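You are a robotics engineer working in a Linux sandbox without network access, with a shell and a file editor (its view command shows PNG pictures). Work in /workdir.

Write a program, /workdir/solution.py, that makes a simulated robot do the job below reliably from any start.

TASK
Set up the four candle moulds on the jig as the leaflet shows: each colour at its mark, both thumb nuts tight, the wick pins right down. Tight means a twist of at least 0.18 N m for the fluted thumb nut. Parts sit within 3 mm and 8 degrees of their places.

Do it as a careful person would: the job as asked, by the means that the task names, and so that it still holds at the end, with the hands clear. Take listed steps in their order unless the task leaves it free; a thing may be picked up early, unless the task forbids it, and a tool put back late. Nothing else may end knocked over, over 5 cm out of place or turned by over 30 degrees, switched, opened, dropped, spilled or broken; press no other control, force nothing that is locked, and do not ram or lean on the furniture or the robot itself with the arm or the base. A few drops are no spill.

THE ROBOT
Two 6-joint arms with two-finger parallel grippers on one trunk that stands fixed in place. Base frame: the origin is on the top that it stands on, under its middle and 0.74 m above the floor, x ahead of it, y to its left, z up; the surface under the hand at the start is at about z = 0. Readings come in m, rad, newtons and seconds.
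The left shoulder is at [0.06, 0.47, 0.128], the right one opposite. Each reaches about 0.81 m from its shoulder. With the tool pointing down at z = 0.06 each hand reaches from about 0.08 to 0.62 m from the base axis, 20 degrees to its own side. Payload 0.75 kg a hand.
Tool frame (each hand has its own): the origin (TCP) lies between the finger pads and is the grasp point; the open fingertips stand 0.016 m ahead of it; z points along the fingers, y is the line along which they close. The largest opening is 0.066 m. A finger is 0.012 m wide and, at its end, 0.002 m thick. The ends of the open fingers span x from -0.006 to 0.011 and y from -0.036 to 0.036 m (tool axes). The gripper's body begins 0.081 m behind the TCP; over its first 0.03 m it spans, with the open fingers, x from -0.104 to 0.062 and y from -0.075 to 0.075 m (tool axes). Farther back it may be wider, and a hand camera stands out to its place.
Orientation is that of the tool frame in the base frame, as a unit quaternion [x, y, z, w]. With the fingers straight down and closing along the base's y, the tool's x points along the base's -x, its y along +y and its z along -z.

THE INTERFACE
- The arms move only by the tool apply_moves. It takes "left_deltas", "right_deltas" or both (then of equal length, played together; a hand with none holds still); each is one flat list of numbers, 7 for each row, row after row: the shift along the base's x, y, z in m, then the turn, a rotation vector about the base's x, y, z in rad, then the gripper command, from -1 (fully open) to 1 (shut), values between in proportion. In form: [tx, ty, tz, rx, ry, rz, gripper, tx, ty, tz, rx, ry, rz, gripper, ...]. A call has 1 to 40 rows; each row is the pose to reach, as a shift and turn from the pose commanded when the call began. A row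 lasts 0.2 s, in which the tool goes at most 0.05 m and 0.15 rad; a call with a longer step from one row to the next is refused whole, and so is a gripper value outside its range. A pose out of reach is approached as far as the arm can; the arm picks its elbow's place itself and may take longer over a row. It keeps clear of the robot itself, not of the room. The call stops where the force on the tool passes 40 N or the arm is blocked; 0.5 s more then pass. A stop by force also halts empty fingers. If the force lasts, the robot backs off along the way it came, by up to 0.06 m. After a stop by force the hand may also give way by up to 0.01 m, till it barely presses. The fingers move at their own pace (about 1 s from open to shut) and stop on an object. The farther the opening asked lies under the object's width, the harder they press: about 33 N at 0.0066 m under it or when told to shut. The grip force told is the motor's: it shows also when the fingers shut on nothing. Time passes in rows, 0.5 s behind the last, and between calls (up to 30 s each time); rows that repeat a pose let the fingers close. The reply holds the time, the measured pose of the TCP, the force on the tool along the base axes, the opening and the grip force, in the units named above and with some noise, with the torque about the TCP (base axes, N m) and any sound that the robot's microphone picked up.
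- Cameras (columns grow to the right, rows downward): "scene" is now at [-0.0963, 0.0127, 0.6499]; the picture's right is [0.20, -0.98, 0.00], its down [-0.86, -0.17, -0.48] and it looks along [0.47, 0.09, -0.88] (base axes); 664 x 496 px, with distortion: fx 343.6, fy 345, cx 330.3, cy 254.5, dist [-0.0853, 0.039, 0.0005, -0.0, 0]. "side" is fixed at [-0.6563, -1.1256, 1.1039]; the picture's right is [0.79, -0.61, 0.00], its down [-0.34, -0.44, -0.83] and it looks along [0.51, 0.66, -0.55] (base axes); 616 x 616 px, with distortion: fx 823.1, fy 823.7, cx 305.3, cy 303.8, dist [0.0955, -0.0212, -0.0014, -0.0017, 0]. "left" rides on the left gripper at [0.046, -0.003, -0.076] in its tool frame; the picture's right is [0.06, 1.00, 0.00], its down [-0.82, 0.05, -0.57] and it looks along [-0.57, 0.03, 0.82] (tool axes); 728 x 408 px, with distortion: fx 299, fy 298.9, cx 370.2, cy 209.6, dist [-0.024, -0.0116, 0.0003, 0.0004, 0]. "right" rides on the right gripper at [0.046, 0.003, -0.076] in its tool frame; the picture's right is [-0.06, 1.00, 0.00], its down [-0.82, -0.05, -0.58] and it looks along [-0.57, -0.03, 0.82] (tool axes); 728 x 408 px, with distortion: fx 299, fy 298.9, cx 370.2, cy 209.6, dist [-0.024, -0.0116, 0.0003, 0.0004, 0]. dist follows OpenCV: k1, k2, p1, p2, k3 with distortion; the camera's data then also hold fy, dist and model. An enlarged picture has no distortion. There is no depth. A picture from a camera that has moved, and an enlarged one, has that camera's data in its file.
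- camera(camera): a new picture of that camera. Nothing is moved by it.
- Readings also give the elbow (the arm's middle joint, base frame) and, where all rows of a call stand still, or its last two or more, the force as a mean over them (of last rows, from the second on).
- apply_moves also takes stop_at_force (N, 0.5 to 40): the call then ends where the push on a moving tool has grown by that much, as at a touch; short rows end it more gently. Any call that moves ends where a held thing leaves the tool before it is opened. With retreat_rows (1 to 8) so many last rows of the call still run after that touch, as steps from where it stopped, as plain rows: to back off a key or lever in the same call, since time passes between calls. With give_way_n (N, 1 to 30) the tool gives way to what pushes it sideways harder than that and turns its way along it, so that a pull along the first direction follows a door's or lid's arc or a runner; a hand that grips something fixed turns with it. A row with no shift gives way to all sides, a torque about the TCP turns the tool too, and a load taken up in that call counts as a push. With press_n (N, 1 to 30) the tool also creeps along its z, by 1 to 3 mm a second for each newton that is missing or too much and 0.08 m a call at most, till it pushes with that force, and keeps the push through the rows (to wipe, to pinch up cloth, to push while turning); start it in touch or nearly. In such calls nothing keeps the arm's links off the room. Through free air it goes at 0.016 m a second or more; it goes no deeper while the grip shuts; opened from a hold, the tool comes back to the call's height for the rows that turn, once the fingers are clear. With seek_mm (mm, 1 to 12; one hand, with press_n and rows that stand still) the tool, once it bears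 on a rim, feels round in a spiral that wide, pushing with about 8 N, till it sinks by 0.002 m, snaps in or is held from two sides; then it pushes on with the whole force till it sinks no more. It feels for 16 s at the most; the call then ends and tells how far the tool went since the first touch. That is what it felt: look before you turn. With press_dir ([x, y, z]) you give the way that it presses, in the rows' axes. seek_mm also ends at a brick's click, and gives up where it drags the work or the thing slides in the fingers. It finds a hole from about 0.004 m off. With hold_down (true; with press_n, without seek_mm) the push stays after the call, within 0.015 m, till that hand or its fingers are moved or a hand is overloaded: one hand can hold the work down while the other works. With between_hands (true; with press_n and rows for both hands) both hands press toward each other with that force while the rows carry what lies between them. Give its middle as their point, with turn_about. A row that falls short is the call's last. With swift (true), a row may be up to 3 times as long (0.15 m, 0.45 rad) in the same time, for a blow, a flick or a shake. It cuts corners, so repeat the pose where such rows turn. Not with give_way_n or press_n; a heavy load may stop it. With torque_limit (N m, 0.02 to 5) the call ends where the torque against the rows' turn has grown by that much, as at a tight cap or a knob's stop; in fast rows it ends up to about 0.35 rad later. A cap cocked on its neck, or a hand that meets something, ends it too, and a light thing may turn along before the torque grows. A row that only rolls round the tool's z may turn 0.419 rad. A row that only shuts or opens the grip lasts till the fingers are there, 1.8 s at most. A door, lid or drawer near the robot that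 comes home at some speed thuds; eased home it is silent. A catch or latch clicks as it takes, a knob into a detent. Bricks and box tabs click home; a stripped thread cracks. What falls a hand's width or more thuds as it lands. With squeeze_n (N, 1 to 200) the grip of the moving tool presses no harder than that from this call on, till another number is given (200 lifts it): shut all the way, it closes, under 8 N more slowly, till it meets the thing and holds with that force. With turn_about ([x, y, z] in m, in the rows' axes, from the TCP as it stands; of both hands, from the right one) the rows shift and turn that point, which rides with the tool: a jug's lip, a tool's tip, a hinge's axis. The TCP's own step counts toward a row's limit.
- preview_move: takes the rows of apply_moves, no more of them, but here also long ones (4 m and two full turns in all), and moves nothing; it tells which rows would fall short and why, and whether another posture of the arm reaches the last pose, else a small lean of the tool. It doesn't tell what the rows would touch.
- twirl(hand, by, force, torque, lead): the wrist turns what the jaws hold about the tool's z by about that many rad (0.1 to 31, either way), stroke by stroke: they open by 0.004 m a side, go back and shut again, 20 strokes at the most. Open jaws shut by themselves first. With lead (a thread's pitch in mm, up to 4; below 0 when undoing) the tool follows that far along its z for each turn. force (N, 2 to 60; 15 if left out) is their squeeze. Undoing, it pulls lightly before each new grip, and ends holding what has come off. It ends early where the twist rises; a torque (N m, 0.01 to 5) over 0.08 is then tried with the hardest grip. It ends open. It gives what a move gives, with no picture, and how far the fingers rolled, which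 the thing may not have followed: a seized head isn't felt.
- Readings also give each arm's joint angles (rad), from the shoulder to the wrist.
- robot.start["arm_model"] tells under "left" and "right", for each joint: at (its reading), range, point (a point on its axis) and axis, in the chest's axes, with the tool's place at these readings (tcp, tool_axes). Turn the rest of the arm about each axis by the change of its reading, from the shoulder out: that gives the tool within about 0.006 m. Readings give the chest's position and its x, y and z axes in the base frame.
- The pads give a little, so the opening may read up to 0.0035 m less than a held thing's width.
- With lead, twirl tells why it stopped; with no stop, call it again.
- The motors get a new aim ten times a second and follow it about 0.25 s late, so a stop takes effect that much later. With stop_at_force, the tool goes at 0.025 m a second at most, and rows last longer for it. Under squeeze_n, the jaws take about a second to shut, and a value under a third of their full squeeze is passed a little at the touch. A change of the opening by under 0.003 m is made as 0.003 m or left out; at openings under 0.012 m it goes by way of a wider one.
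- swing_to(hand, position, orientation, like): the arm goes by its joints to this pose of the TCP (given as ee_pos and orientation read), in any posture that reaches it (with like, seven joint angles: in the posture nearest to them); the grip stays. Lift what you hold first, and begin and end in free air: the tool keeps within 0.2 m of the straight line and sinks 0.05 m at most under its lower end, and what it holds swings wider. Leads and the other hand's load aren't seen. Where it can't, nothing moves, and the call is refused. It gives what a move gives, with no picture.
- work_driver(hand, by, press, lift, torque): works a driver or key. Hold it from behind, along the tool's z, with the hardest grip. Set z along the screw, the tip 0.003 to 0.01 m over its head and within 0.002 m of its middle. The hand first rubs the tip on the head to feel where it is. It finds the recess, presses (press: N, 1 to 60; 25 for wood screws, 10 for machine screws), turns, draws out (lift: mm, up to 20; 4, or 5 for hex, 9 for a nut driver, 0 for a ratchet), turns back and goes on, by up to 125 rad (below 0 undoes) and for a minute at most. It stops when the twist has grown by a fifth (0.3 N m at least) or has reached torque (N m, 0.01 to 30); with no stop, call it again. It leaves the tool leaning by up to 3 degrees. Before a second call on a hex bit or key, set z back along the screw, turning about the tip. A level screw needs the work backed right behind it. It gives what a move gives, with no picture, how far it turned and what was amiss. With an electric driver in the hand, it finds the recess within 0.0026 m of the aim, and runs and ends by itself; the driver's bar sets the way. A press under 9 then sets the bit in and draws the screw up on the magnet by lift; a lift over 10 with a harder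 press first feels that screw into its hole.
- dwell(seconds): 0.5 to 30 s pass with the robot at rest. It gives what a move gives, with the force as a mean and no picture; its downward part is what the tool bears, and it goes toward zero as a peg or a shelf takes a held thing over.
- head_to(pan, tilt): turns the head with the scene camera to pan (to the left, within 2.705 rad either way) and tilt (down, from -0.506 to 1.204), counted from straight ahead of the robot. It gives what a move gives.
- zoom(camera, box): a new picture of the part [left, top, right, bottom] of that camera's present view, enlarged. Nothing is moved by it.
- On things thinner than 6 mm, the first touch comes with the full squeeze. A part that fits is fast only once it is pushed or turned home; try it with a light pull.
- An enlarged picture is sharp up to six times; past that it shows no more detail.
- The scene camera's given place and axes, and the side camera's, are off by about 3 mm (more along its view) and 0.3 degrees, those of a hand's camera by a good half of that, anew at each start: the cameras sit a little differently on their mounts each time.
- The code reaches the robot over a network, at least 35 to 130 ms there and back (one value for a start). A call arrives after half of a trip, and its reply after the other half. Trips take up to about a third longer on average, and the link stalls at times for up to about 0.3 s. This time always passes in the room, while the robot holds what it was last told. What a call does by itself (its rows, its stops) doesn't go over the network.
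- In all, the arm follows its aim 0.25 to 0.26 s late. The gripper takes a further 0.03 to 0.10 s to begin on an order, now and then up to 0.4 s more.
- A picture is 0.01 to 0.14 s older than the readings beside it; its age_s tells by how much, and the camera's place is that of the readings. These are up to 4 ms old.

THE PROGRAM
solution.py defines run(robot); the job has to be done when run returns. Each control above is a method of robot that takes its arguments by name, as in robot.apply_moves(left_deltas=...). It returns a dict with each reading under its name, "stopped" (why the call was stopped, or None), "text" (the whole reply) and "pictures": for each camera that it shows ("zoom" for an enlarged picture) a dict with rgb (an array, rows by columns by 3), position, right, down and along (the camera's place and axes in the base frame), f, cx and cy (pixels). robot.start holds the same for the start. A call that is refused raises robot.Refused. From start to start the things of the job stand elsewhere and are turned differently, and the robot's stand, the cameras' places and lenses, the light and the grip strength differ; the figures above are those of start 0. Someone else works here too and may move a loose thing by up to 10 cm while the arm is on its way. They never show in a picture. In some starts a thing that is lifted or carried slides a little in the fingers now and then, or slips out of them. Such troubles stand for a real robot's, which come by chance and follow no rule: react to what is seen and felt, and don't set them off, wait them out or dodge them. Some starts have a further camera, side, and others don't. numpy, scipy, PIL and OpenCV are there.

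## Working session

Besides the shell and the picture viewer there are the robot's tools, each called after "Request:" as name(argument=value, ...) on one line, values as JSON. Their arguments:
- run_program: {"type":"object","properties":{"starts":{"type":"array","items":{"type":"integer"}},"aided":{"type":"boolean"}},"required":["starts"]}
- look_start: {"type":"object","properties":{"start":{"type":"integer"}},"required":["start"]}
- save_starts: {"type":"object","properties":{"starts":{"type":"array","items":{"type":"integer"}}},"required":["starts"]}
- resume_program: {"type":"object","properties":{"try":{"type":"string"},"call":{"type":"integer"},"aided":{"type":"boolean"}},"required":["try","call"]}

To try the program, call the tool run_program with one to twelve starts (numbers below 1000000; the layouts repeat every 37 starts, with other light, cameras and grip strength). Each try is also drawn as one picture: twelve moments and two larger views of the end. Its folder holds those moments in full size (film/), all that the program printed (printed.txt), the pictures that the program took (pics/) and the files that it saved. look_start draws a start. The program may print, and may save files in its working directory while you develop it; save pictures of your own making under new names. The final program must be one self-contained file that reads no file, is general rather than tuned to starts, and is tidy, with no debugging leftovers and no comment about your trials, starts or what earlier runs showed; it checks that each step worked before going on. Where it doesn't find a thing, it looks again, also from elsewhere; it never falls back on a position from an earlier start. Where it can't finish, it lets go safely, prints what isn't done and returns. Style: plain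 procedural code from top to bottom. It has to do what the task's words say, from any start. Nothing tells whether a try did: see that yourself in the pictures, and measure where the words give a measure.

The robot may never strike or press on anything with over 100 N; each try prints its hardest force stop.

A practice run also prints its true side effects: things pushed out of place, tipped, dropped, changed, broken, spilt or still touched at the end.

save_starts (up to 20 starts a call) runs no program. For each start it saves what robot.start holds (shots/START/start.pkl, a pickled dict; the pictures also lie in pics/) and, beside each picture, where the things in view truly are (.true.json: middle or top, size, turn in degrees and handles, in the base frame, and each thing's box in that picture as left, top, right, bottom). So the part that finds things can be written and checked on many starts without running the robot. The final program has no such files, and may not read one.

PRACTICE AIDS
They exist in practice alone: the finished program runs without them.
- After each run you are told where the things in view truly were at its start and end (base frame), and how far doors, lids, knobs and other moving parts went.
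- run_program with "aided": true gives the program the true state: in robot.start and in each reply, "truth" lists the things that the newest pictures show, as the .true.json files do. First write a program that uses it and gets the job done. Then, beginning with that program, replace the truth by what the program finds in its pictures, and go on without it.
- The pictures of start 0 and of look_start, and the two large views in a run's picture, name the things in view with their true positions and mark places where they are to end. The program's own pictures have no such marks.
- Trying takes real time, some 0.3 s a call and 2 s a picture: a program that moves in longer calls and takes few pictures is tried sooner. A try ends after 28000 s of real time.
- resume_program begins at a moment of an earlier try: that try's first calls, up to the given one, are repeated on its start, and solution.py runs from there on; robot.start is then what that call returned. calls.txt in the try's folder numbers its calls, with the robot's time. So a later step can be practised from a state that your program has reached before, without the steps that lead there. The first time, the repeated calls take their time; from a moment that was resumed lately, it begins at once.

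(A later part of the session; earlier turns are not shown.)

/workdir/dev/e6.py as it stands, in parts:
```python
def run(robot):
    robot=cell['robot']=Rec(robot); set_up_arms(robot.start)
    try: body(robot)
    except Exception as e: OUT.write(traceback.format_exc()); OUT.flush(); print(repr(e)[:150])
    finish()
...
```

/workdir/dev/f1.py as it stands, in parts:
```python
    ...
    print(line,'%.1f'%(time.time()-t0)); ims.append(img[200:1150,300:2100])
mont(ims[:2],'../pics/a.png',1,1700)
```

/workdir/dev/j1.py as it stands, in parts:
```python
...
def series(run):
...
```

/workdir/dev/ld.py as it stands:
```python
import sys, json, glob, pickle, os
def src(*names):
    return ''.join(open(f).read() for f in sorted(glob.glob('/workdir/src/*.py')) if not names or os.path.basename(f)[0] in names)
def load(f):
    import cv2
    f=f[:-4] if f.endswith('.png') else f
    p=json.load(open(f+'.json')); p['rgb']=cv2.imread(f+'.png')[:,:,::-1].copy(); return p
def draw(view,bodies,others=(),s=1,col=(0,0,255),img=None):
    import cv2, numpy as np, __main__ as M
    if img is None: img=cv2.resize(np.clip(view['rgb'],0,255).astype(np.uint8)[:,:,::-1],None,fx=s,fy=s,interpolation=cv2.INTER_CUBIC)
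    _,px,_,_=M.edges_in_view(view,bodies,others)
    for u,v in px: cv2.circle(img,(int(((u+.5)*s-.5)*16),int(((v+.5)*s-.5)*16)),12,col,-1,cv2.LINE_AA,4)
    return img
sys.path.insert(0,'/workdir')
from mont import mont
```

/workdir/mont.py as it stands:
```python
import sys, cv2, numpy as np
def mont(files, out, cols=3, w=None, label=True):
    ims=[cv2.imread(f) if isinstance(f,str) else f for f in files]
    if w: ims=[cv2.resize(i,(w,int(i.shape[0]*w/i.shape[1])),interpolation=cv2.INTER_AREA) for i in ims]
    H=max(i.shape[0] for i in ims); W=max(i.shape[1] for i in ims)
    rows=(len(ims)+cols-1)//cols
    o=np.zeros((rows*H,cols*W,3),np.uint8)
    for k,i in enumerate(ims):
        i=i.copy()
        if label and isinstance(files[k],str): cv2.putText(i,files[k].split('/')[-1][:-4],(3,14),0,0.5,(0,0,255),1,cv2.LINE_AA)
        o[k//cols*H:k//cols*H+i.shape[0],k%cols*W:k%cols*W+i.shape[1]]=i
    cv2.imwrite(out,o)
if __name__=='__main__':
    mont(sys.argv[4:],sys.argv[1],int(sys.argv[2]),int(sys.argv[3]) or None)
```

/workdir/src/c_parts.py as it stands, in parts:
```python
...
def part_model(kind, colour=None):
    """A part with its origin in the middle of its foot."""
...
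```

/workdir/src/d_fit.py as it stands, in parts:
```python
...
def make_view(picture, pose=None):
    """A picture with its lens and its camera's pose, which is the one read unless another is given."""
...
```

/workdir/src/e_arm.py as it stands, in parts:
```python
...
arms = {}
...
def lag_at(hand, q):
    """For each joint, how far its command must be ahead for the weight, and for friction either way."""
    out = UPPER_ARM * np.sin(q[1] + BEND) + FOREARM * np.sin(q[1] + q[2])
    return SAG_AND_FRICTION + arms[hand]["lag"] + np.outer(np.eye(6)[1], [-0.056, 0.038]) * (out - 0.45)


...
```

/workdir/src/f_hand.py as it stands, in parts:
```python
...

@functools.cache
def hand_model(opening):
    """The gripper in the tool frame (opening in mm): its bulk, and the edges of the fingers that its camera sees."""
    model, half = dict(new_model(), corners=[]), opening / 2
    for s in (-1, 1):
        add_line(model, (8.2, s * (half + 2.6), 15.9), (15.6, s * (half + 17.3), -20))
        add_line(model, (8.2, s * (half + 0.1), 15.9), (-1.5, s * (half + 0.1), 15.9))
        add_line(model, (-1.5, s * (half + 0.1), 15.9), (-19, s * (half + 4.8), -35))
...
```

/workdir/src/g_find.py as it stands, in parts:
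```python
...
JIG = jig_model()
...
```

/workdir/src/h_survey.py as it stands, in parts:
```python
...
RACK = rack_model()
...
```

```bash
cd /workdir/runs; f(){ grep -v -e relax -e 'travel' -e find_fingers "$1" | sed 's/  */ /g; s/\[ /[/g' | cut -c1-170; }; f 012_start10/out.txt | sed -n '4,20p'; echo; f 012_start3/out.txt | sed -n '7,200p' | grep -v "^ *File\|\^\^\|~~" | head -75
```

```text
 17 8 ===== pink seal -> pink seal left 14.19 take [270. 0. 0. 1.] 20.00 put [315. 0. 0. 1.] 15.00 at [111.25 -57.26 0. ]
 19 41 take_bearings left 0.84 [2.93 3.34 1.53 1.36 -2.68 -2.16]
 21 46 take_bearings left 0.87 [0.01 0.32 0.3 0.3 -0.21 -0.14]
 24 54 take_bearings left 0.87 [0.18 0.37 -0.65 0.09 0.49 -0.02]
 27 61 measure left pink seal 0.91 arm [-1.61 -1.21 3.49 -0.61 -0.13 0.14] part [112.25 -56.39 0.45] 0.13 0.15
 28 64 glide left moved [2.85 2.22 -138.42] off [-0.28 -0.01 -0.42 0.04 -0.17 -0.27] F [0.2, -4.7, 4.4] w 20.60
 29 64 measure left pink seal 0.84 arm [-0.29 0.25 0.31 -0.03 0.33 0.01] part [112.83 -56.4 0.5 ] 0.13 0.17
 30 65 glide left moved [1.59 -0.31 -10.75] off [0.45 -0.06 -0.51 -0.11 -0.21 -0.01] F [-0.4, -4.7, 3.8] w 20.60
 32 68 set_fingers left 0.00 w 7.60 N 18.30 moved [-0.16 -0.04 -0.05 -0.06 -0.05 -0.03]
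 34 68 check_held left 0.88 change [2.41 -0.1 0.06 -0.91 0.21 -0.83] foot [4.07 22.85 19.2 ] axis [-0.34 -0.91 -57.29]
Traceback (most recent call last):
 File "solution.py", line 1587, in run
 try: body(robot)
 ~~~~^^^^^^^
 File "solution.py", line 1598, in body
 carry_out(min(moves,key=lambda m:m['cost']))
 ~~~~~~~~~^^^^^^^^^^^^^^^^^^^^^^^^^^^^^^^^^^^

 24 60 take_bearings right 0.84 [0.68 0.17 -0.09 -0.11 0.31 -0.07]
 27 67 measure right pink seal 0.91 arm [0.06 0.24 0.52 0.1 -0.11 0.06] part [39.25 -120.27 0.21] 0.05 0.10
 28 70 glide right moved [-2.62 3.46 -131.41] off [-0.43 0.07 0.28 0.02 -0.05 0.16] F [0.6, 2.4, 5.4] w 19.40
 29 70 measure right pink seal 0.76 arm [-0.73 -0.2 1.1 0.1 0.05 0.06] part [40.22 -119.84 0.19] 0.07 0.11
 30 71 glide right moved [2.27 0.08 -12.37] off [0.14 -0.47 -0.57 0.07 -0.04 0.38] F [-0.4, 1.1, 4.8] w 19.40
 32 73 set_fingers right 0.00 w 7.30 N 22.70 moved [-0.08 0.29 -0.1 0.09 0.06 -0.04]
 34 74 check_held right 0.85 change [1.92 -0.46 0.28 -0.85 0.17 -0.68] foot [3.16 22.49 19.21] axis [-0.27 -0.84 -57.29]
 37 82 check_held right 0.80 change [-0.07 0.07 0.14 -0.94 -1.02 -0.02] foot [3.09 22.56 19.35] axis [0.75 -1.79 -57.27]
 37 82 take_bearings right 0.93 [-1.28 0.92 -0.54 -0.07 -0.12 0.1 ]
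 37 82 look_ahead pink seal held off [-1.75 0.84 30.73 -0.18 -1.29 -0. ]
 38 83 glide right moved [0.82 0.59 -6.45] off [-1.25 1.41 0.03 0.24 -0.08 0.01] F [0.6, 5.0, 4.2] w 7.30
 39 83 check_held right 0.91 change [0. -0.02 0.19 0.13 0.19 0.01] foot [3.09 22.54 19.54] axis [0.56 -1.65 -57.27]
 39 83 take_bearings right 0.93 [-0.25 0.06 0.02 -0.04 0. 0.05]
 39 83 look_ahead pink seal held off [-1.5 1.54 23.95 0.23 0.15 0. ]
 40 85 glide right moved [0.22 0.18 -7.97] off [-1.21 1.62 2.44 0.31 -0.08 0.18] F [-1.6, -0.6, 6.7] w 7.30
 41 85 check_held right 0.94 change [0.01 -0. -0.1 -0.63 0.13 -0.01] foot [3.1 22.54 19.44] axis [0.43 -2.28 -57.25]
 41 85 take_bearings right 0.94 [-0.04 -0.16 0.29 0.02 0.04 0.02]
 41 85 look_ahead pink seal held off [-1.31 1.63 16.44 0.87 -0.38 0. ]
 42 86 glide right moved [-0.08 -0.68 6.18] off [-1.47 0.6 -1.74 -0.03 0.01 0.21] F [-7.9, -21.9, -4.0] w 7.30
 43 86 check_held right 0.94 change [-0.02 -0.01 -0.07 0.07 -0.34 -0. ] foot [3.08 22.53 19.36] axis [0.77 -2.21 -57.25]
 43 86 take_bearings right 0.90 [0.02 0.14 -0.21 0. 0.02 0. ]
 43 86 look_ahead pink seal held off [-1.51 0.76 22.1 -0.32 -0.15 -0. ]
 44 87 glide right moved [0.38 0.76 -5.28] off [-1.11 1.58 3.38 0.11 0.02 0.23] F [7.9, 24.2, 0.2] w 7.30
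 45 87 check_held right 0.88 change [0.07 0.01 0.03 -0.43 0.49 -0.02] foot [3.15 22.54 19.39] axis [0.28 -2.64 -57.24]
 45 87 take_bearings right 0.94 [-0.2 0.04 0.15 -0. 0.03 -0.01]
 45 87 look_ahead pink seal held off [-1.45 1.76 17.03 0.76 0.09 -0. ]
 46 88 glide right moved [0.26 -0.14 4.53] off [-1.89 1.3 -2.65 0.06 0.11 -0.17] F [-9.5, -20.4, -4.3] w 7.30
 47 88 check_held right 0.93 change [-0.03 -0.01 -0. 0.04 -0.29 0. ] foot [3.12 22.53 19.39] axis [0.57 -2.6 -57.24]
 47 88 take_bearings right 0.92 [0.16 -0.2 -0.08 -0.03 -0.03 -0.01]
 47 88 look_ahead pink seal held off [-0.89 1.04 21.26 -0.21 -0.1 0. ]
 48 90 glide right moved [-0.25 0.52 -5.08] off [-2.03 1.68 2.72 0.41 -0.02 0.1 ] F [7.3, 27.6, 0.7] w 7.30
 49 90 check_held right 0.93 change [0.02 0. -0.06 0.04 0.4 0. ] foot [3.14 22.53 19.33] axis [0.17 -2.56 -57.24]
 49 90 take_bearings right 0.94 [0.08 -0.02 0.08 -0. 0. -0.01]
 49 90 look_ahead pink seal held off [-1.18 1.83 16.49 0.66 0.29 -0. ]
 50 91 glide right moved [-0.31 -1.66 7.37] off [-0.56 -0.08 -0.28 -0.11 -0.07 0.09] F [0.5, -0.2, -6.1] w 7.30
 51 91 check_held right 0.88 change [-0.04 -0.03 0.07 -0.14 -0.94 -0.01] foot [3.1 22.5 19.4] axis [1.11 -2.7 -57.23]
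 51 91 take_bearings right 0.89 [-0.01 0.34 0.12 -0.02 -0.02 0.04]
 51 91 look_ahead pink seal held off [-1.37 0.19 23.76 -0.69 -0.86 -0. ]
 52 92 glide right moved [-0.81 0.8 -6.28] off [-1.63 1.2 4. 0.55 -0.35 0.26] F [6.7, 24.6, 2.0] w 7.30
 53 92 check_held right 0.85 change [0.05 0.11 0.11 0.44 1.26 0.01] foot [3.15 22.62 19.51] axis [-0.14 -2.26 -57.26]
 53 92 take_bearings right 0.95 [-0.22 -0.17 -0.16 -0.06 0.05 -0. ]
 53 92 look_ahead pink seal held off [-2.59 1.38 17.45 1.07 0.91 0. ]
 54 94 glide right moved [1.14 -0.24 4.78] off [-1.06 -0.09 -1.9 -0.27 0.34 0.15] F [-8.4, -23.0, -2.4] w 7.30
 55 94 check_held right 0.86 change [-0.04 -0.11 -0.15 -0.16 -0.97 -0.01] foot [3.11 22.51 19.35] axis [0.82 -2.42 -57.24]
 55 94 take_bearings right 0.91 [0.38 0.06 0.06 0.02 -0.07 -0.02]
 55 94 look_ahead pink seal held off [-0.85 0.6 22.18 -0.82 -0.53 0. ]
 56 95 glide right moved [0.26 1.44 -5.65] off [-0.72 1.49 3.16 0.18 -0.16 0.32] F [7.1, 24.5, 1.6] w 7.30
 57 95 check_held right 0.88 change [-0.01 0.01 0.06 0.19 0.47 0.01] foot [3.1 22.52 19.41] axis [0.35 -2.23 -57.26]
 57 95 take_bearings right 0.96 [-0.25 -0.11 -0.1 0.04 0.04 -0.07]
 57 95 look_ahead pink seal held off [-1. 2.32 16.6 0.42 0.34 0. ]
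 58 96 glide right moved [-0.81 -1.88 6.42] off [-1.62 1.04 -1.03 0.05 -0.06 -0.22] F [0.9, 5.9, -6.5] w 7.30
 59 96 check_held right 0.89 change [-0.03 0.04 0.09 -0.02 -0.53 -0.01] foot [3.07 22.57 19.5 ] axis [0.88 -2.26 -57.25]
 59 96 take_bearings right 0.92 [0.02 0.12 0.12 -0.05 0.02 0.06]
 59 96 look_ahead pink seal held off [-1.48 0.33 23.01 -0.36 -0.44 0. ]
 60 98 glide right moved [-0.68 0.58 -5.58] off [-2.36 1.87 3.94 0.26 -0.07 0.23] F [6.8, 22.6, 1.0] w 7.30
 61 98 check_held right 0.81 change [0.11 0.04 -0.08 -0.18 0.99 -0.01] foot [3.18 22.61 19.43] axis [-0.11 -2.43 -57.25]
 61 98 take_bearings right 0.91 [0.26 0.04 0.03 0.02 -0. -0.01]
 61 98 look_ahead pink seal held off [-2.19 1.36 17.65 1.1 0.51 -0. ]
 62 99 glide right moved [1.9 0.01 6.14] off [-0.7 0.3 -0.44 -0.13 0.03 -0.13] F [-8.9, -23.0, -3.9] w 7.30
 63 99 check_held right 0.85 change [-0.08 -0.08 -0.07 0.19 -0.89 0.01] foot [3.1 22.53 19.36] axis [0.78 -2.24 -57.25]
 63 99 take_bearings right 0.91 [-0.18 0.2 -0.1 0.01 -0.03 -0.03]
 63 99 look_ahead pink seal held off [-0.19 0.96 23.5 -0.88 -0.5 0. ]
 64 100 glide right moved [-0.52 1.29 -7.03] off [-1.55 1.95 3.13 0.37 -0.07 0.21] F [6.0, 25.9, 1.6] w 7.30
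 65 100 check_held right 0.88 change [0.09 0.05 0.24 -0.29 0.77 -0.01] foot [3.19 22.58 19.6 ] axis [0.01 -2.53 -57.24]
 65 100 take_bearings right 0.91 [-0.1 -0.27 0.14 0.01 0.01 0.01]
 65 100 look_ahead pink seal held off [-1.1 2.6 16.66 1.13 0.28 -0. ]
 66 101 glide right moved [-0.44 -1.81 10.02] off [-0.74 0.98 2.4 0.17 -0.24 0.12] F [-4.8, -13.7, -4.5] w 7.30
 67 101 check_held right 0.78 change [-0.14 0.17 0.42 0.04 -0.61 0.03] foot [3.06 22.75 20.02] axis [0.62 -2.48 -57.24]
 67 101 take_bearings right 0.94 [0.12 0.04 -0. -0.03 0. 0.07]
 67 101 look_ahead pink seal held off [-1.02 0.49 26.07 -0.32 -0.63 -0. ]
 68 103 glide right moved [-0.53 0.25 -12.08] off [-1.08 1.45 0.44 0.36 -0.11 -0.14] F [0.5, 12.4, 0.1] w 7.60
 69 103 check_held right 0.81 change [-0.23 -0.13 -1.34 -0.2 -1.03 0.06] foot [2.83 22.62 18.67] axis [1.66 -2.68 -57.21]
 69 103 take_bearings right 0.88 [-0.16 0.13 -0.19 0.02 0.05 -0.01]
 69 103 look_ahead pink seal held off [-1.69 0.81 15.22 -0.22 -0.93 0. ]
 71 105 set_fingers right 15.00 w 14.00 N 0.00 moved [-2.56 -1.46 0.46 -0.52 0.27 0.09]
```

```bash
cd /workdir/runs; f(){ grep -v -e relax -e 'travel' -e find_fingers "$1" | sed 's/  */ /g; s/\[ /[/g' | cut -c1-150; }; f 012_start1/out.txt | grep -e ===== -e look_ahead -e set_fing -e raised | sed 's/moved.*//; s/look_ahead//; s/set_fingers//' | head -90; f 012_start3/out.txt | grep -B6 "raised" | head -9
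```

```text
 17 11 ===== pink seal -> table right 19.20 take [15. 0. 0. 1.] 20.00 put [75. 0. 0. 1.] 20.00 at [513.73 -285.75 0. ]
 33 73  right 0.00 w 7.50 N 17.70 
 40 84  right 20.00 w 19.60 N 0.00 
 41 85 ===== pink seal -> pink seal left 14.19 take [270. 0. 0. 1.] 20.00 put [315. 0. 0. 1.] 15.00 at [176.21 14.88 0. ]
 61 128  left 0.00 w 7.70 N 18.20 
 65 134  pink seal held off [-1.6 1.78 35.62 0.68 -0.26 -0. ]
 67 135  pink seal held off [-1.91 1.41 24.68 0.19 0.34 -0. ]
 69 136  pink seal held off [-1.59 1.43 16.54 0.95 -0.14 0. ]
 71 137  pink seal held off [-2.23 1.54 20.39 0.63 0.42 0. ]
 73 138  pink seal held off [-1.77 0.74 15.81 -0.1 0.15 0. ]
 75 140  left 15.00 w 14.70 N 0.00 
 77 141 ===== teal seal -> teal seal right 19.00 take [367.2 8. 0. -1. ] 20.00 put [450.04 8. 0. -1. ] 15.00 at [391.62 -497.69 0. ]
 88 166  right 0.00 w 6.60 N 19.60 
 93 175  teal seal held off [-1.32 -0.46 35.12 0.48 -0.19 0.11]
 95 176  teal seal held off [-0.91 -1.11 20.67 -0.14 -0.04 0.25]
 97 177  teal seal held off [-0.25 -0.11 14.3 -0.4 -0.65 -0.07]
 99 179  right 15.00 w 14.20 N 0.00 
101 180 ===== yellow seal -> yellow seal left 13.77 take [378.94 0. 0. 1. ] 20.00 put [240.04 0. 0. 1. ] 15.00 at [406.05 456.7 0. ]
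110 210  left 0.00 w 6.90 N 18.90 
116 221  yellow seal held off [-1.01 0.14 29.17 1.18 -0.33 0.26]
118 222  yellow seal held off [0.5 1.09 21. 0.86 -0.1 -0.03]
120 223  yellow seal held off [0.04 0.4 15.97 0.14 0.3 -0.21]
122 225  left 15.00 w 13.40 N 0.10 
124 226 ===== purple seal -> table left 19.45 take [344.6 0. 0. -1. ] 20.00 put [270. 0. 0. -1.] 20.00 at [422.56 274.45 0. ]
132 246  left 0.00 w 6.90 N 18.40 
139 257  left 20.00 w 19.90 N 0.10 
140 258 ===== purple seal -> purple seal right 14.28 take [89.59 0. 0. 1. ] 20.00 put [405.04 0. 0. 1. ] 15.00 at [100.32 44.61 -0. ]
150 278  right 0.00 w 7.20 N 17.30 
154 284  purple seal held off [0.31 -2.52 32.06 1.08 -0.25 -0.48]
156 285  purple seal held off [-0.92 -3.4 21.72 -0. 0.39 -0.26]
158 286  purple seal held off [0.63 -0.03 14.61 1.09 -0.22 -0.17]
160 288  right 15.00 w 14.20 N 0.10 
162 289 ===== pink tube -> pink tube left 0.18 take [345. 0. 0. 0.] 56.50 put [300. 0. 0. 0.] 56.50 at [385.55 362.37 0. ]
170 301  left 0.00 w 43.20 N 18.60 
174 306  pink tube held off [0.18 0.9 26.7 0.06 -0.13 0. ]
176 307  pink tube held off [0.17 -0.24 15.83 0.3 0.07 0. ]
179 310  pink tube held off [0.14 -0.59 1.04 0.41 0.31 -0. ]
181 312  left 56.50 w 56.20 N 0.10 
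183 314 ===== teal tube -> teal tube left 0.26 take [318.09 0. 0. 0. ] 50.60 put [270.04 0. 0. 0. ] 50.60 at [118.57 142.34 0. ]
190 322  left 0.00 w 37.70 N 19.40 
195 329  teal tube held off [2.95 2.2 24.05 0.23 -0.11 0.19]
197 330  teal tube held off [0.8 0.56 16. 0.2 -0.03 -0. ]
200 333  teal tube held off [0.44 0.01 0.28 0.03 0.06 0.15]
202 335  left 50.60 w 50.70 N 0.00 
204 337 ===== pink cap -> pink cap right 8.83 take [255. -32. 0. 0.] 59.70 put [270. -32. 0. 0.] 59.70 at [494.6 -21.21 0. ]
215 363  right 0.00 w 46.50 N 19.70 
219 371  pink cap held off [-3.46 -1.41 16.37 -0.72 -0.35 -0. ]
221 372  pink cap held off [-3.03 -0.13 8.33 -0.39 -0.02 0. ]
224 374  pink cap held off [-0.3 2.74 2. -1.48 -0.05 -0. ]
226 375  pink cap held off [-2.65 0.21 10.52 -0.49 0.07 0. ]
229 378  pink cap held off [-0.44 2.17 1.4 -1.11 -0.1 0. ]
231 380  right 59.70 w 59.50 N 0.10 
233 381 ===== teal cap -> teal cap left 0.80 take [357.9 0. 0. 0. ] 53.80 put [270.04 0. 0. 0. ] 53.80 at [511.1 256.39 0. ]
244 400  left 0.00 w 41.10 N 19.00 
248 407  teal cap held off [0.77 0.34 19.24 0.19 -0.08 -0.09]
250 408  teal cap held off [0.11 0.47 11.38 0.04 0.05 0.21]
253 411  teal cap held off [0.71 -0.55 1.14 0.38 0.01 0.18]
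255 412  left 53.80 w 54.10 N 0.00 
257 414 ===== bar -> table right 31.46 take [92.35 32. 16. 0. ] 27.00 put [60. 32. 16. 0.] 32.00 at [439.02 -2.99 0. ]
 91 142 take_bearings right 0.76 [0.09 0.37 0.05 -0. 0.02 -0. ]
 91 142 look_ahead teal seal held off [0.77 -1.85 17.53 0.31 -0.64 -0.13]
 92 143 glide right moved [-1.36 -0.7 3.13] off [-0.82 -2.62 -3.54 -0.71 0.05 -0. ] F [-6.7, -23.7, -2.4] w 6.70
 93 143 check_held right 0.86 change [-0.11 -0.06 -0.04 0.51 -0.55 0.03] foot [-0.51 -20.4 21.66] axis [14.87 1.37 -55.32]
 93 143 take_bearings right 0.81 [0.17 -0.12 -0.06 -0.03 -0. -0.03]
 93 143 look_ahead teal seal held off [-0.61 -2.91 20.47 -0.19 -0.45 0.06]
 94 145 glide raised Trouble('the right arm was stopped: stopped in row 3 (right hand): the force on the tool passed its limit at 40 N (the readings a
```

```bash
cd /workdir/dev; cat j1.py | head -40; grep -h "travel" ../runs/012_start3/out.txt | tail -4 | cut -c1-200;  grep -h "travel" ../runs/012_start1/out.txt | tail -30 | sed 's/off.*q/q/' | cut -c1-120 | grep -v "190\.\|300\."
```

```text
from ld import *
exec(src())
np.set_printoptions(precision=1,suppress=True,linewidth=200,formatter={'float':lambda x:'%6.1f'%x})
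def series(run):
    L=pickle.load(open(f'../runs/{run}/log.pkl','rb')); out={h:[] for h in HANDS}; cmd={}; qc={}
    for h in HANDS: arms[h]={}
    for d in L:
        if 'left_ee_pos' not in d: continue
        take_readings(d); a=d['args']
        for h in HANDS:
            rows=None
            if d['call']=='swing_to' and a['hand']==h: cmd[h]=make_pose(a['position'],Rotation.from_quat(a['orientation']).as_matrix()); qc[h]=backward(h,cmd[h])
            if h+'_deltas' in a and d['call']=='apply_moves':
                rows=[]; 
                for r in np.array(a[h+'_deltas']).reshape(-1,7): qc[h]=backward(h,nudged(cmd[h],r[:6]),qc[h][5]); rows.append(qc[h])
                cmd[h]=nudged(cmd[h],r[:6])
            if h in cmd: out[h].append((d['n'],d['t'],rows,qc[h].copy(),arms[h]['q'].copy()))
    return out
if __name__=='__main__':
  for run,h in(('006_start1','left'),('006_start7','right')):
    S=series(run)[h]; print(run,h)
    for a,b in zip(S,S[1:]):
        if (b[2] and len(b[2])<6) or (not b[2] and run[-1]=='1' and b[0]<55): print('%3d %5.1f %2d dcmd'%(b[0],b[1]-a[1],len(b[2] or [])),(b[3]-a[3])*1000,'dq',(b[4]-a[4])*1000,'off',(b[3]-b[4])*1000)
 26    67 travel right [  62.64 -118.49  164.  ] off [ 1.68 -3.91 -2.61 -0.49 -0.12 -0.26] q [ 1.55 -0.03  1.83  0.04  1.36 -0.05]
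 36    82 travel right [230.47  61.24  67.55] off [-0.41 -0.12 -0.53 -0.07  0.21  0.26] q [1.25 0.81 0.84 0.05 1.52 1.99]
 76   128 travel right [ 268.44 -286.57   64.18] off [ 0.78 -0.63  2.53 -0.08 -0.14 -0.01] q [ 0.77 -0.05  2.21 -0.07  1.1  -0.71]
 86   139 travel right [223.31  -6.92  69.57] off [-0.61  1.22  1.28 -0.12  0.15 -0.03] q [ 1.25  0.65  1.13 -0.02  1.55 -0.35]
 53   122 travel left [153.26  13.38  64.  ] q [-1.33  0.42  1.51 -0.07  1.21  0.31]
 64   134 travel left [273.   104.94  67.53] q [-0.99  0.3   1.7  -0.1   1.16 -0.12]
 80   160 travel right [ 382.52 -478.68   64.6 ] q [-0.05 -0.04  2.19  0.08  0.85 -0.21]
 92   175 travel right [265.87  34.95  69.9 ] q [ 1.16  0.66  1.1   0.08  1.26 -0.43]
104   206 travel left [414.61 436.37  64.  ] q [-0.05  0.14  1.96 -0.07  1.05 -0.32]
115   221 travel left [266.2  -32.69  66.23] q [-1.15  0.75  0.98 -0.05  1.46  0.99]
126   241 travel left [429.98 295.75  64.  ] q [-0.39  0.28  1.76 -0.07  1.11 -0.07]
135   254 travel left [122.31  42.62  38.4 ] q [-1.4   0.37  1.72 -0.05  1.06  0.23]
144   273 travel right [122.83  45.95  64.  ] q [ 1.43  0.65  1.14  0.04  1.35 -0.14]
153   284 travel right [ 303.16 -147.15   66.18] q [0.91 0.27 1.77 0.03 1.09 0.14]
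164   296 travel left [387.   361.98 126.  ] q [-0.27  0.01  1.92 -0.08  1.22  0.06]
173   306 travel left [287.51 121.12 105.71] q [-0.95  0.24  1.67 -0.07  1.24  0.17]
184   317 travel left [119.69 141.34 126.  ] q [-1.35 -0.05  1.99 -0.07  1.22 -0.56]
194   329 travel left [285.97  30.91 104.46] q [-1.05  0.5   1.27 -0.06  1.38  0.57]
209   358 travel right [484.34 -59.49  70.59] q [0.65 0.61 1.3  0.5  0.81 2.23]
218   371 travel right [286.13 114.87 128.47] q [1.12 0.67 1.01 0.3  0.96 2.6 ]
238   395 travel left [512.6  256.33  79.  ] q [-0.4   0.57  1.23 -0.08  1.35 -0.3 ]
247   407 travel left [286.01  32.12 127.07] q [-1.05  0.48  1.24 -0.07  1.43  0.59]
261   441 travel right [456.72 -37.4   62.23] q [ 0.63  0.85  0.91  0.67  1.31 -1.05]
```

```bash
cd /workdir/dev; cat > j5.py <<'E'
from j1 import *
def show(run,h,a0,a1):
    S=series(run)[h]; print(run,h); arms[h]['lag']=np.zeros((6,2))
    for a,b in zip(S,S[1:]):
        if b[2] and a0<=b[0]<=a1:
            L=lag_at(h,b[4])*1000
            print('%3d %2d dcmd'%(b[0],len(b[2])),(b[3]-a[3])[:5]*1000,'dq',(b[4]-a[4])[:5]*1000,'off-sag',((b[3]-b[4])*1000-L[:,0])[:5])
    print('fric',L[:,1],'sag',L[:,0])
if __name__=='__main__':
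  show('012_start1','left',64,76); show('012_start1','right',153,161); show('012_start1','right',218,230); show('012_start3','right',36,52); show('012_start3','right',86,94)
E
python3 j5.py
```

```text
Traceback (most recent call last):
  File "/workdir/dev/j5.py", line 10, in <module>
    show('012_start1','left',64,76); show('012_start1','right',153,161); show('012_start1','right',218,230); show('012_start3','right',36,52); show('012_start3','right',86,94)
    ~~~~^^^^^^^^^^^^^^^^^^^^^^^^^^^
  File "/workdir/dev/j5.py", line 3, in show
    S=series(run)[h]; print(run,h); arms[h]['lag']=np.zeros((6,2))
      ~~~~~~^^^^^
  File "/workdir/dev/j1.py", line 15, in series
    for r in np.array(a[h+'_deltas']).reshape(-1,7): qc[h]=backward(h,nudged(cmd[h],r[:6]),qc[h][5]); rows.append(qc[h])
                                                                             ~~~^^^
KeyError: 'left'
```

```bash
cd /workdir/dev; python3 - <<'E'
s=open('j1.py').read()
s=s.replace("if h+'_deltas' in a and d['call']=='apply_moves':","if h+'_deltas' in a and d['call']=='apply_moves' and h in cmd:")
open('j1.py','w').write(s)
E
python3 j5.py
```

```text
012_start1 left
 64 21 dcmd [ 340.0 -104.2  166.2  -31.2   -4.9] dq [ 348.3 -158.2  154.8  -32.5   17.7] off-sag [  -8.1   23.4   11.5    1.7  -18.1]
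 66  2 dcmd [  17.5   13.6   10.3  -14.6  -26.8] dq [   4.5   11.9   17.0  -11.2  -32.6] off-sag [   4.9   25.1    4.9   -1.7  -12.3]
 68  4 dcmd [  -5.1   14.5   13.4    8.7  -31.0] dq [  -1.4   12.9   10.6    4.0  -23.4] off-sag [   1.2   26.7    7.7    3.0  -20.0]
 70  2 dcmd [   9.6  -59.9  -21.4  -16.3   32.7] dq [   3.9   -6.4   -5.9  -11.5   15.1] off-sag [   6.9  -26.7   -7.9   -1.8   -2.4]
 72  3 dcmd [  -0.2   55.3   26.2    3.2  -37.9] dq [  -0.2    4.6   11.5   -0.8  -24.8] off-sag [   6.9   23.9    6.9    2.1  -15.5]
 74  1 dcmd [  -6.6  -25.1   -6.3   -0.8   13.0] dq [   0.1    0.3   -0.1   -0.4   -0.2] off-sag [   0.2   -1.5    0.7    1.8   -2.4]
 75  1 dcmd [   0.0    0.0    0.0    0.0    0.0] dq [   0.1   -0.0   -0.3    0.0   -0.0] off-sag [   0.1   -1.5    1.0    1.7   -2.4]
 76  3 dcmd [   0.2  -44.4  -30.5    3.5   51.8] dq [   0.0  -24.0  -22.9    1.2   44.3] off-sag [   0.3  -21.9   -6.7    4.0    5.2]
fric [   3.0   16.4    8.5    3.5    4.6    3.0] sag [   0.0  -21.0   -5.6    0.0    0.0    0.0]
012_start1 right
153 21 dcmd [-521.6 -338.9  580.1   -8.3 -184.7] dq [-526.2 -398.5  581.3   -6.5 -188.3] off-sag [   4.5   27.3   -8.5   -0.8    3.9]
155  2 dcmd [   6.3   19.6   -8.7   -9.3    1.4] dq [   3.9   25.0   -2.0   -3.7   -3.3] off-sag [   6.9   22.2  -15.3   -6.4    8.7]
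157  3 dcmd [   2.5   16.6   15.7   -2.3  -41.0] dq [   4.2   18.4   -2.8   -5.6  -18.8] off-sag [   5.2   20.6    3.1   -3.1  -13.6]
159  1 dcmd [  -3.3  -21.4   -2.8    2.9   10.2] dq [   0.6   -0.5    0.1   -1.6   -0.9] off-sag [   1.3   -0.3    0.2    1.4   -2.4]
160  1 dcmd [   0.0    0.0    0.0    0.0    0.0] dq [  -6.5   -0.1    0.3   -4.5    2.1] off-sag [   7.7   -0.3   -0.1    5.8   -4.5]
161  3 dcmd [  -5.8  -45.5  -29.2   -6.1   54.5] dq [   7.8  -18.5  -20.6    3.6   40.9] off-sag [  -5.9  -27.2   -8.7   -3.9    9.1]
fric [   3.0   16.1    8.5    3.5    4.6    3.0] sag [   0.0  -20.6   -5.6    0.0    0.0    0.0]
012_start1 right
218 33 dcmd [ 437.2  -12.6 -154.8 -169.7  159.9] dq [ 439.7  -67.9 -141.6 -174.6  153.4] off-sag [  -0.2   25.5  -11.4    2.0    2.9]
220  1 dcmd [  -8.3    6.9   18.5   21.5  -22.5] dq [  -4.0   11.5    5.5   15.3  -17.2] off-sag [  -4.5   21.0    1.6    8.3   -2.4]
222  4 dcmd [  -2.1   11.3   26.0    8.8  -35.9] dq [  -5.6    2.6   21.4   20.3  -35.0] off-sag [  -1.0   29.7    6.2   -3.2   -3.2]
223  2 dcmd [   2.0    2.9    8.3   -2.5  -10.8] dq [  -0.4   -0.7    5.5    9.5  -15.9] off-sag [   1.3   33.2    9.0  -15.1    1.8]
225  3 dcmd [  -8.8  -90.8   29.2   40.8  -25.4] dq [  -2.7  -34.7   40.8   20.7  -22.6] off-sag [  -4.8  -23.2   -2.6    4.9   -1.0]
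227  5 dcmd [  -1.0   53.8   40.4   13.8  -50.0] dq [  -3.6    3.3   31.8   16.4  -45.8] off-sag [  -2.2   27.2    6.1    2.4   -5.2]
228  2 dcmd [   2.6    3.4    7.5    3.3  -10.4] dq [  -1.4   -1.7   10.9   20.4  -22.2] off-sag [   1.8   32.3    2.7  -14.8    6.6]
230  1 dcmd [  -1.4  -32.4   -6.8   15.2   -7.4] dq [  -0.2   -0.7    1.9    2.3   -3.7] off-sag [   0.6    0.6   -6.0   -1.8    2.9]
fric [   3.0   20.3    8.5    3.5    4.6    3.0] sag [   0.0  -26.8   -5.6    0.0    0.0    0.0]
012_start3 right
 36 18 dcmd [ -75.4  512.7 -433.3    0.8  -31.4] dq [ -82.7  512.8 -447.3    3.0  -25.3] off-sag [   2.9   22.0    9.8   -0.7   -7.2]
 38  2 dcmd [ -17.0    8.2    8.7   24.8  -10.5] dq [  -9.1    7.0    8.9   22.6  -16.2] off-sag [  -4.9   23.3    9.6    1.5   -1.5]
 40  4 dcmd [   0.4    4.7   25.9   -9.3  -31.3] dq [   1.0    3.2   20.7   -3.3  -26.4] off-sag [  -5.6   24.9   14.9   -4.5   -6.4]
 42  2 dcmd [  -1.0    7.7  -64.7    7.6   58.3] dq [  -0.9   11.2  -41.5    1.6   47.3] off-sag [  -5.6   21.5   -8.4    1.5    4.6]
 44  3 dcmd [  -1.6  -49.3   49.3    4.4  -44.0] dq [  -2.0    0.8   16.3    5.2  -23.1] off-sag [  -5.2  -28.6   24.6    0.7  -16.4]
 46  2 dcmd [  -0.1   57.6  -66.7  -10.4   59.9] dq [   0.6   10.1  -34.1   -3.4   35.5] off-sag [  -5.9   19.0   -8.0   -6.4    8.1]
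 48  3 dcmd [  -1.4  -47.1   46.4   10.5  -42.8] dq [  -0.9   -5.7   27.7    4.7  -31.6] off-sag [  -6.5  -22.5   10.7   -0.5   -3.2]
 50  2 dcmd [  10.4   -5.5  -40.9  -12.0   40.8] dq [   3.2   -1.1  -22.6  -10.3   34.3] off-sag [   0.8  -26.9   -7.6   -2.2    3.3]
 52  4 dcmd [ -11.5   -1.8   55.8   21.9  -51.1] dq [  -3.6  -13.2   45.9   15.3  -50.2] off-sag [  -7.2  -15.6    2.3    4.3    2.4]
fric [   3.0   21.7    8.5    3.5    4.6    3.0] sag [   0.0  -28.9   -5.6    0.0    0.0    0.0]
012_start3 right
 86  8 dcmd [  83.3  164.2  122.8    7.6 -268.0] dq [  87.1  178.1   78.2    4.7 -241.5] off-sag [   1.4   16.1   24.6   -0.3  -18.5]
 88  2 dcmd [  -5.8   33.8  -45.1   -5.3   33.5] dq [  -3.5   28.7  -19.0   -3.2   18.7] off-sag [  -0.9   21.5   -1.5   -2.4   -3.7]
 90  4 dcmd [   0.9   37.7  -27.2    6.2   18.4] dq [  -0.9   26.9  -16.7   -0.8   17.6] off-sag [   0.9   32.5  -11.9    4.6   -2.9]
 92  2 dcmd [  -0.9   -3.7  -27.5    4.4   39.7] dq [   0.0    9.8  -25.4    5.2   35.9] off-sag [  -0.0   19.1  -14.0    3.8    0.9]
 94  3 dcmd [  -5.0   19.8   -2.1    5.9  -18.7] dq [  -1.6    3.9   -7.3    6.6    8.8] off-sag [  -3.5   35.1   -8.8    3.0  -26.6]
fric [   3.0   20.9    8.5    3.5    4.6    3.0] sag [   0.0  -27.6   -5.6    0.0    0.0    0.0]
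```

```bash
cd /workdir/dev; cat > v1.py <<'E'
from ld import *
exec(src('a','b','c','d','e','f','g','h','i'))
import re
def model_of(n,w):
    return JIG if n[0]=='jig' else RACK if n[0]=='rack' else hand_model(round(w*1000)) if n[0]=='hand' else part_model(*n)
def pic(run,n,box=None,s=1,tags=None):
    F=[f for f in pickle.load(open(f'../runs/{run}/fits.pkl','rb')) if f['n']==n and (not tags or f['tag'] in tags)]
    off=int(os.environ.get('OFF',0))
    fn=glob.glob(f'../runs/{run}/pics/{n+off:03d}_*.png')[0]; p=load(fn); img=None
    for f in F:
        v=make_view(p,f['pose']); B=[(model_of(m,f['width']),T) for m,T in f['bodies']]; O=[(model_of(m,f['width']),T) for m,T in f['others']]
        img=draw(v,B,O,s,{'bear':(0,0,255),'held':(0,255,0),'meas':(255,0,0)}[f['tag']],img)
    if img is None: img=cv2.resize(p['rgb'][:,:,::-1],None,fx=s,fy=s,interpolation=cv2.INTER_CUBIC)
    if box: img=img[int(box[1]*s):int(box[3]*s),int(box[0]*s):int(box[2]*s)].copy()
    cv2.putText(img,f'{run[4:]} {n}',(3,14),0,0.5,(0,0,255),1,cv2.LINE_AA); return img
if __name__=='__main__':
    ims=[]; run=None; full=os.environ.get('FULL')
    for a in sys.argv[1:]:
        if '_' in a: run=a
        else: ims.append(pic(run,int(a),None if full else (180,0,560,280),1 if full else 1.25))
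    mont(ims,'../pics/a.png',2 if full else 3)
E
grep -n "measure" ../runs/012_start1/out.txt | cut -c1-150 | sed -n '5p;8p;11p;16p;19p;22p;25p;28p;29p'; python3 v1.py 012_start1 156 158 162 176 183 221 250 257 262
```

```text
71: 77   141 measure left pink seal 0.80 arm [ 0.04 -0.04 -0.01  0.01  0.   -0.  ] part [285.88 124.14  16.96] 45.25 3.13
100:101   180 measure right teal seal 0.91 arm [ 0.01  0.05 -0.02  0.01  0.    0.  ] part [286.09  33.05  16.8 ] -179.92 0.43
127:124   226 measure left yellow seal 0.84 arm [-0.01 -0.05  0.   -0.01 -0.   -0.  ] part [286.38 -41.46  16.32] -29.94 0.76
169:162   289 measure right purple seal 0.37 arm [ 0.   -0.01  0.01 -0.   -0.   -0.  ] part [ 286.31 -132.32   16.  ] 135.04 0.00
197:183   314 measure left pink tube 0.87 arm [ 0.02 -0.03 -0.02 -0.01  0.    0.  ] part [286.21 124.06  26.26] 30.03 0.39
224:204   337 measure left teal tube 0.89 arm [-0.02  0.02  0.01 -0.    0.   -0.  ] part [286.7   33.46  24.62] 0.43 0.18
261:233   381 measure right pink cap 0.94 arm [ 0.03 -0.01 -0.    0.    0.    0.  ] part [286.01 123.78  88.11] -2.13 0.33
289:257   414 measure left teal cap 0.93 arm [-0.04  0.06  0.   -0.01 -0.   -0.  ] part [286.85  33.13  88.27] 0.32 1.07Traceback (most recent call last):
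  File "/workdir/dev/v1.py", line 20, in <module>
    else: ims.append(pic(run,int(a),None if full else (180,0,560,280),1 if full else 1.25))
                     ~~~^^^^^^^^^^^^^^^^^^^^^^^^^^^^^^^^^^^^^^^^^^^^^^^^^^^^^^^^^^^^^^^^^^
  File "/workdir/dev/v1.py", line 9, in pic
    fn=glob.glob(f'../runs/{run}/pics/{n+off:03d}_*.png')[0]; p=load(fn); img=None
       ~~~~~~~~~~~~~~~~~~~~~~~~~~~~~~~~~~~~~~~~~~~~~~~~~~^^^
IndexError: list index out of range
```

View /workdir/pics/a.png

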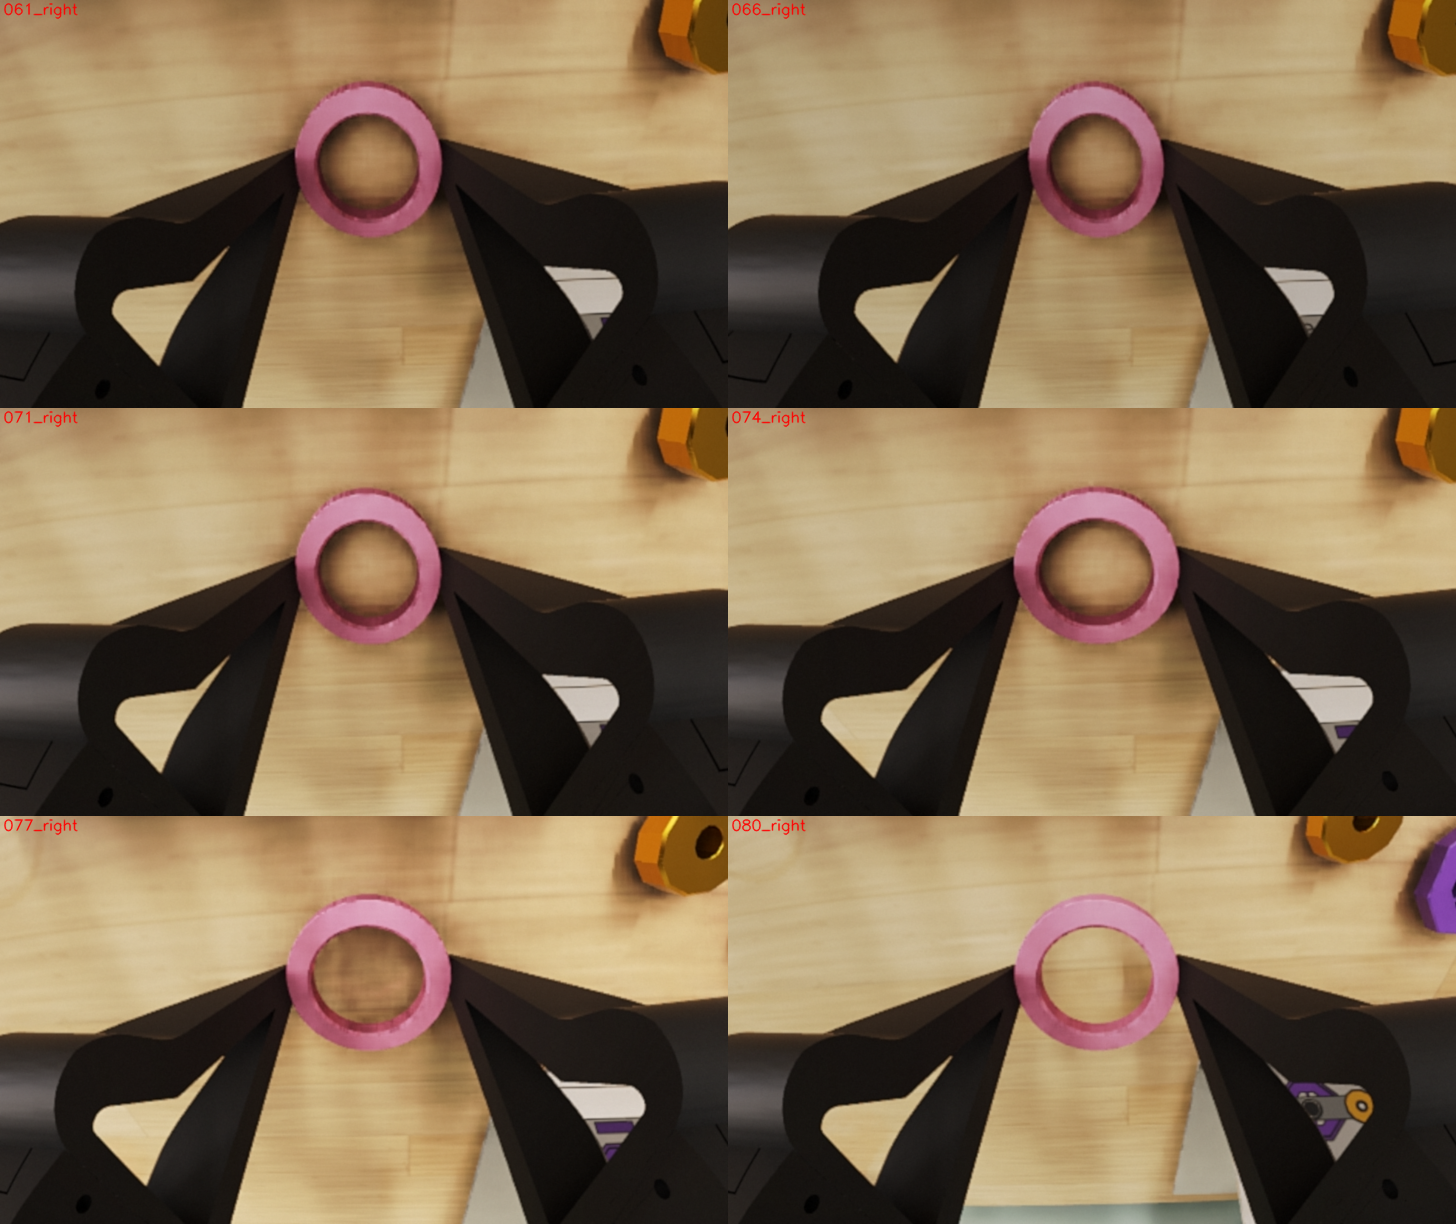

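```bash
cd /workdir/dev; python3 - <<'E'
s=open('v1.py').read()
s=s.replace("""    off=int(os.environ.get('OFF',0))
    fn=glob.glob(f'../runs/{run}/pics/{n+off:03d}_*.png')[0]; p=load(fn); img=None
""","""    p=load(file_of(run,n)); img=None
""")
s=s.replace("def pic(","""@functools.cache
def files(run):
    N=[d['n'] for d in pickle.load(open(f'../runs/{run}/log.pkl','rb')) if d['call'] in('camera','zoom')]
    F=sorted(glob.glob(f'../runs/{run}/pics/*.png'),key=lambda f:int(os.path.basename(f).split('_')[0]))[-len(N):]
    return dict(zip(N,F))
def file_of(run,n): return files(run)[n]
def pic(""")
open('v1.py','w').write(s)
E
rm ../pics/a.png; python3 v1.py 012_start1 156 158 162 176 183 221 250 257 262 && echo ok
```

```text
ok
```

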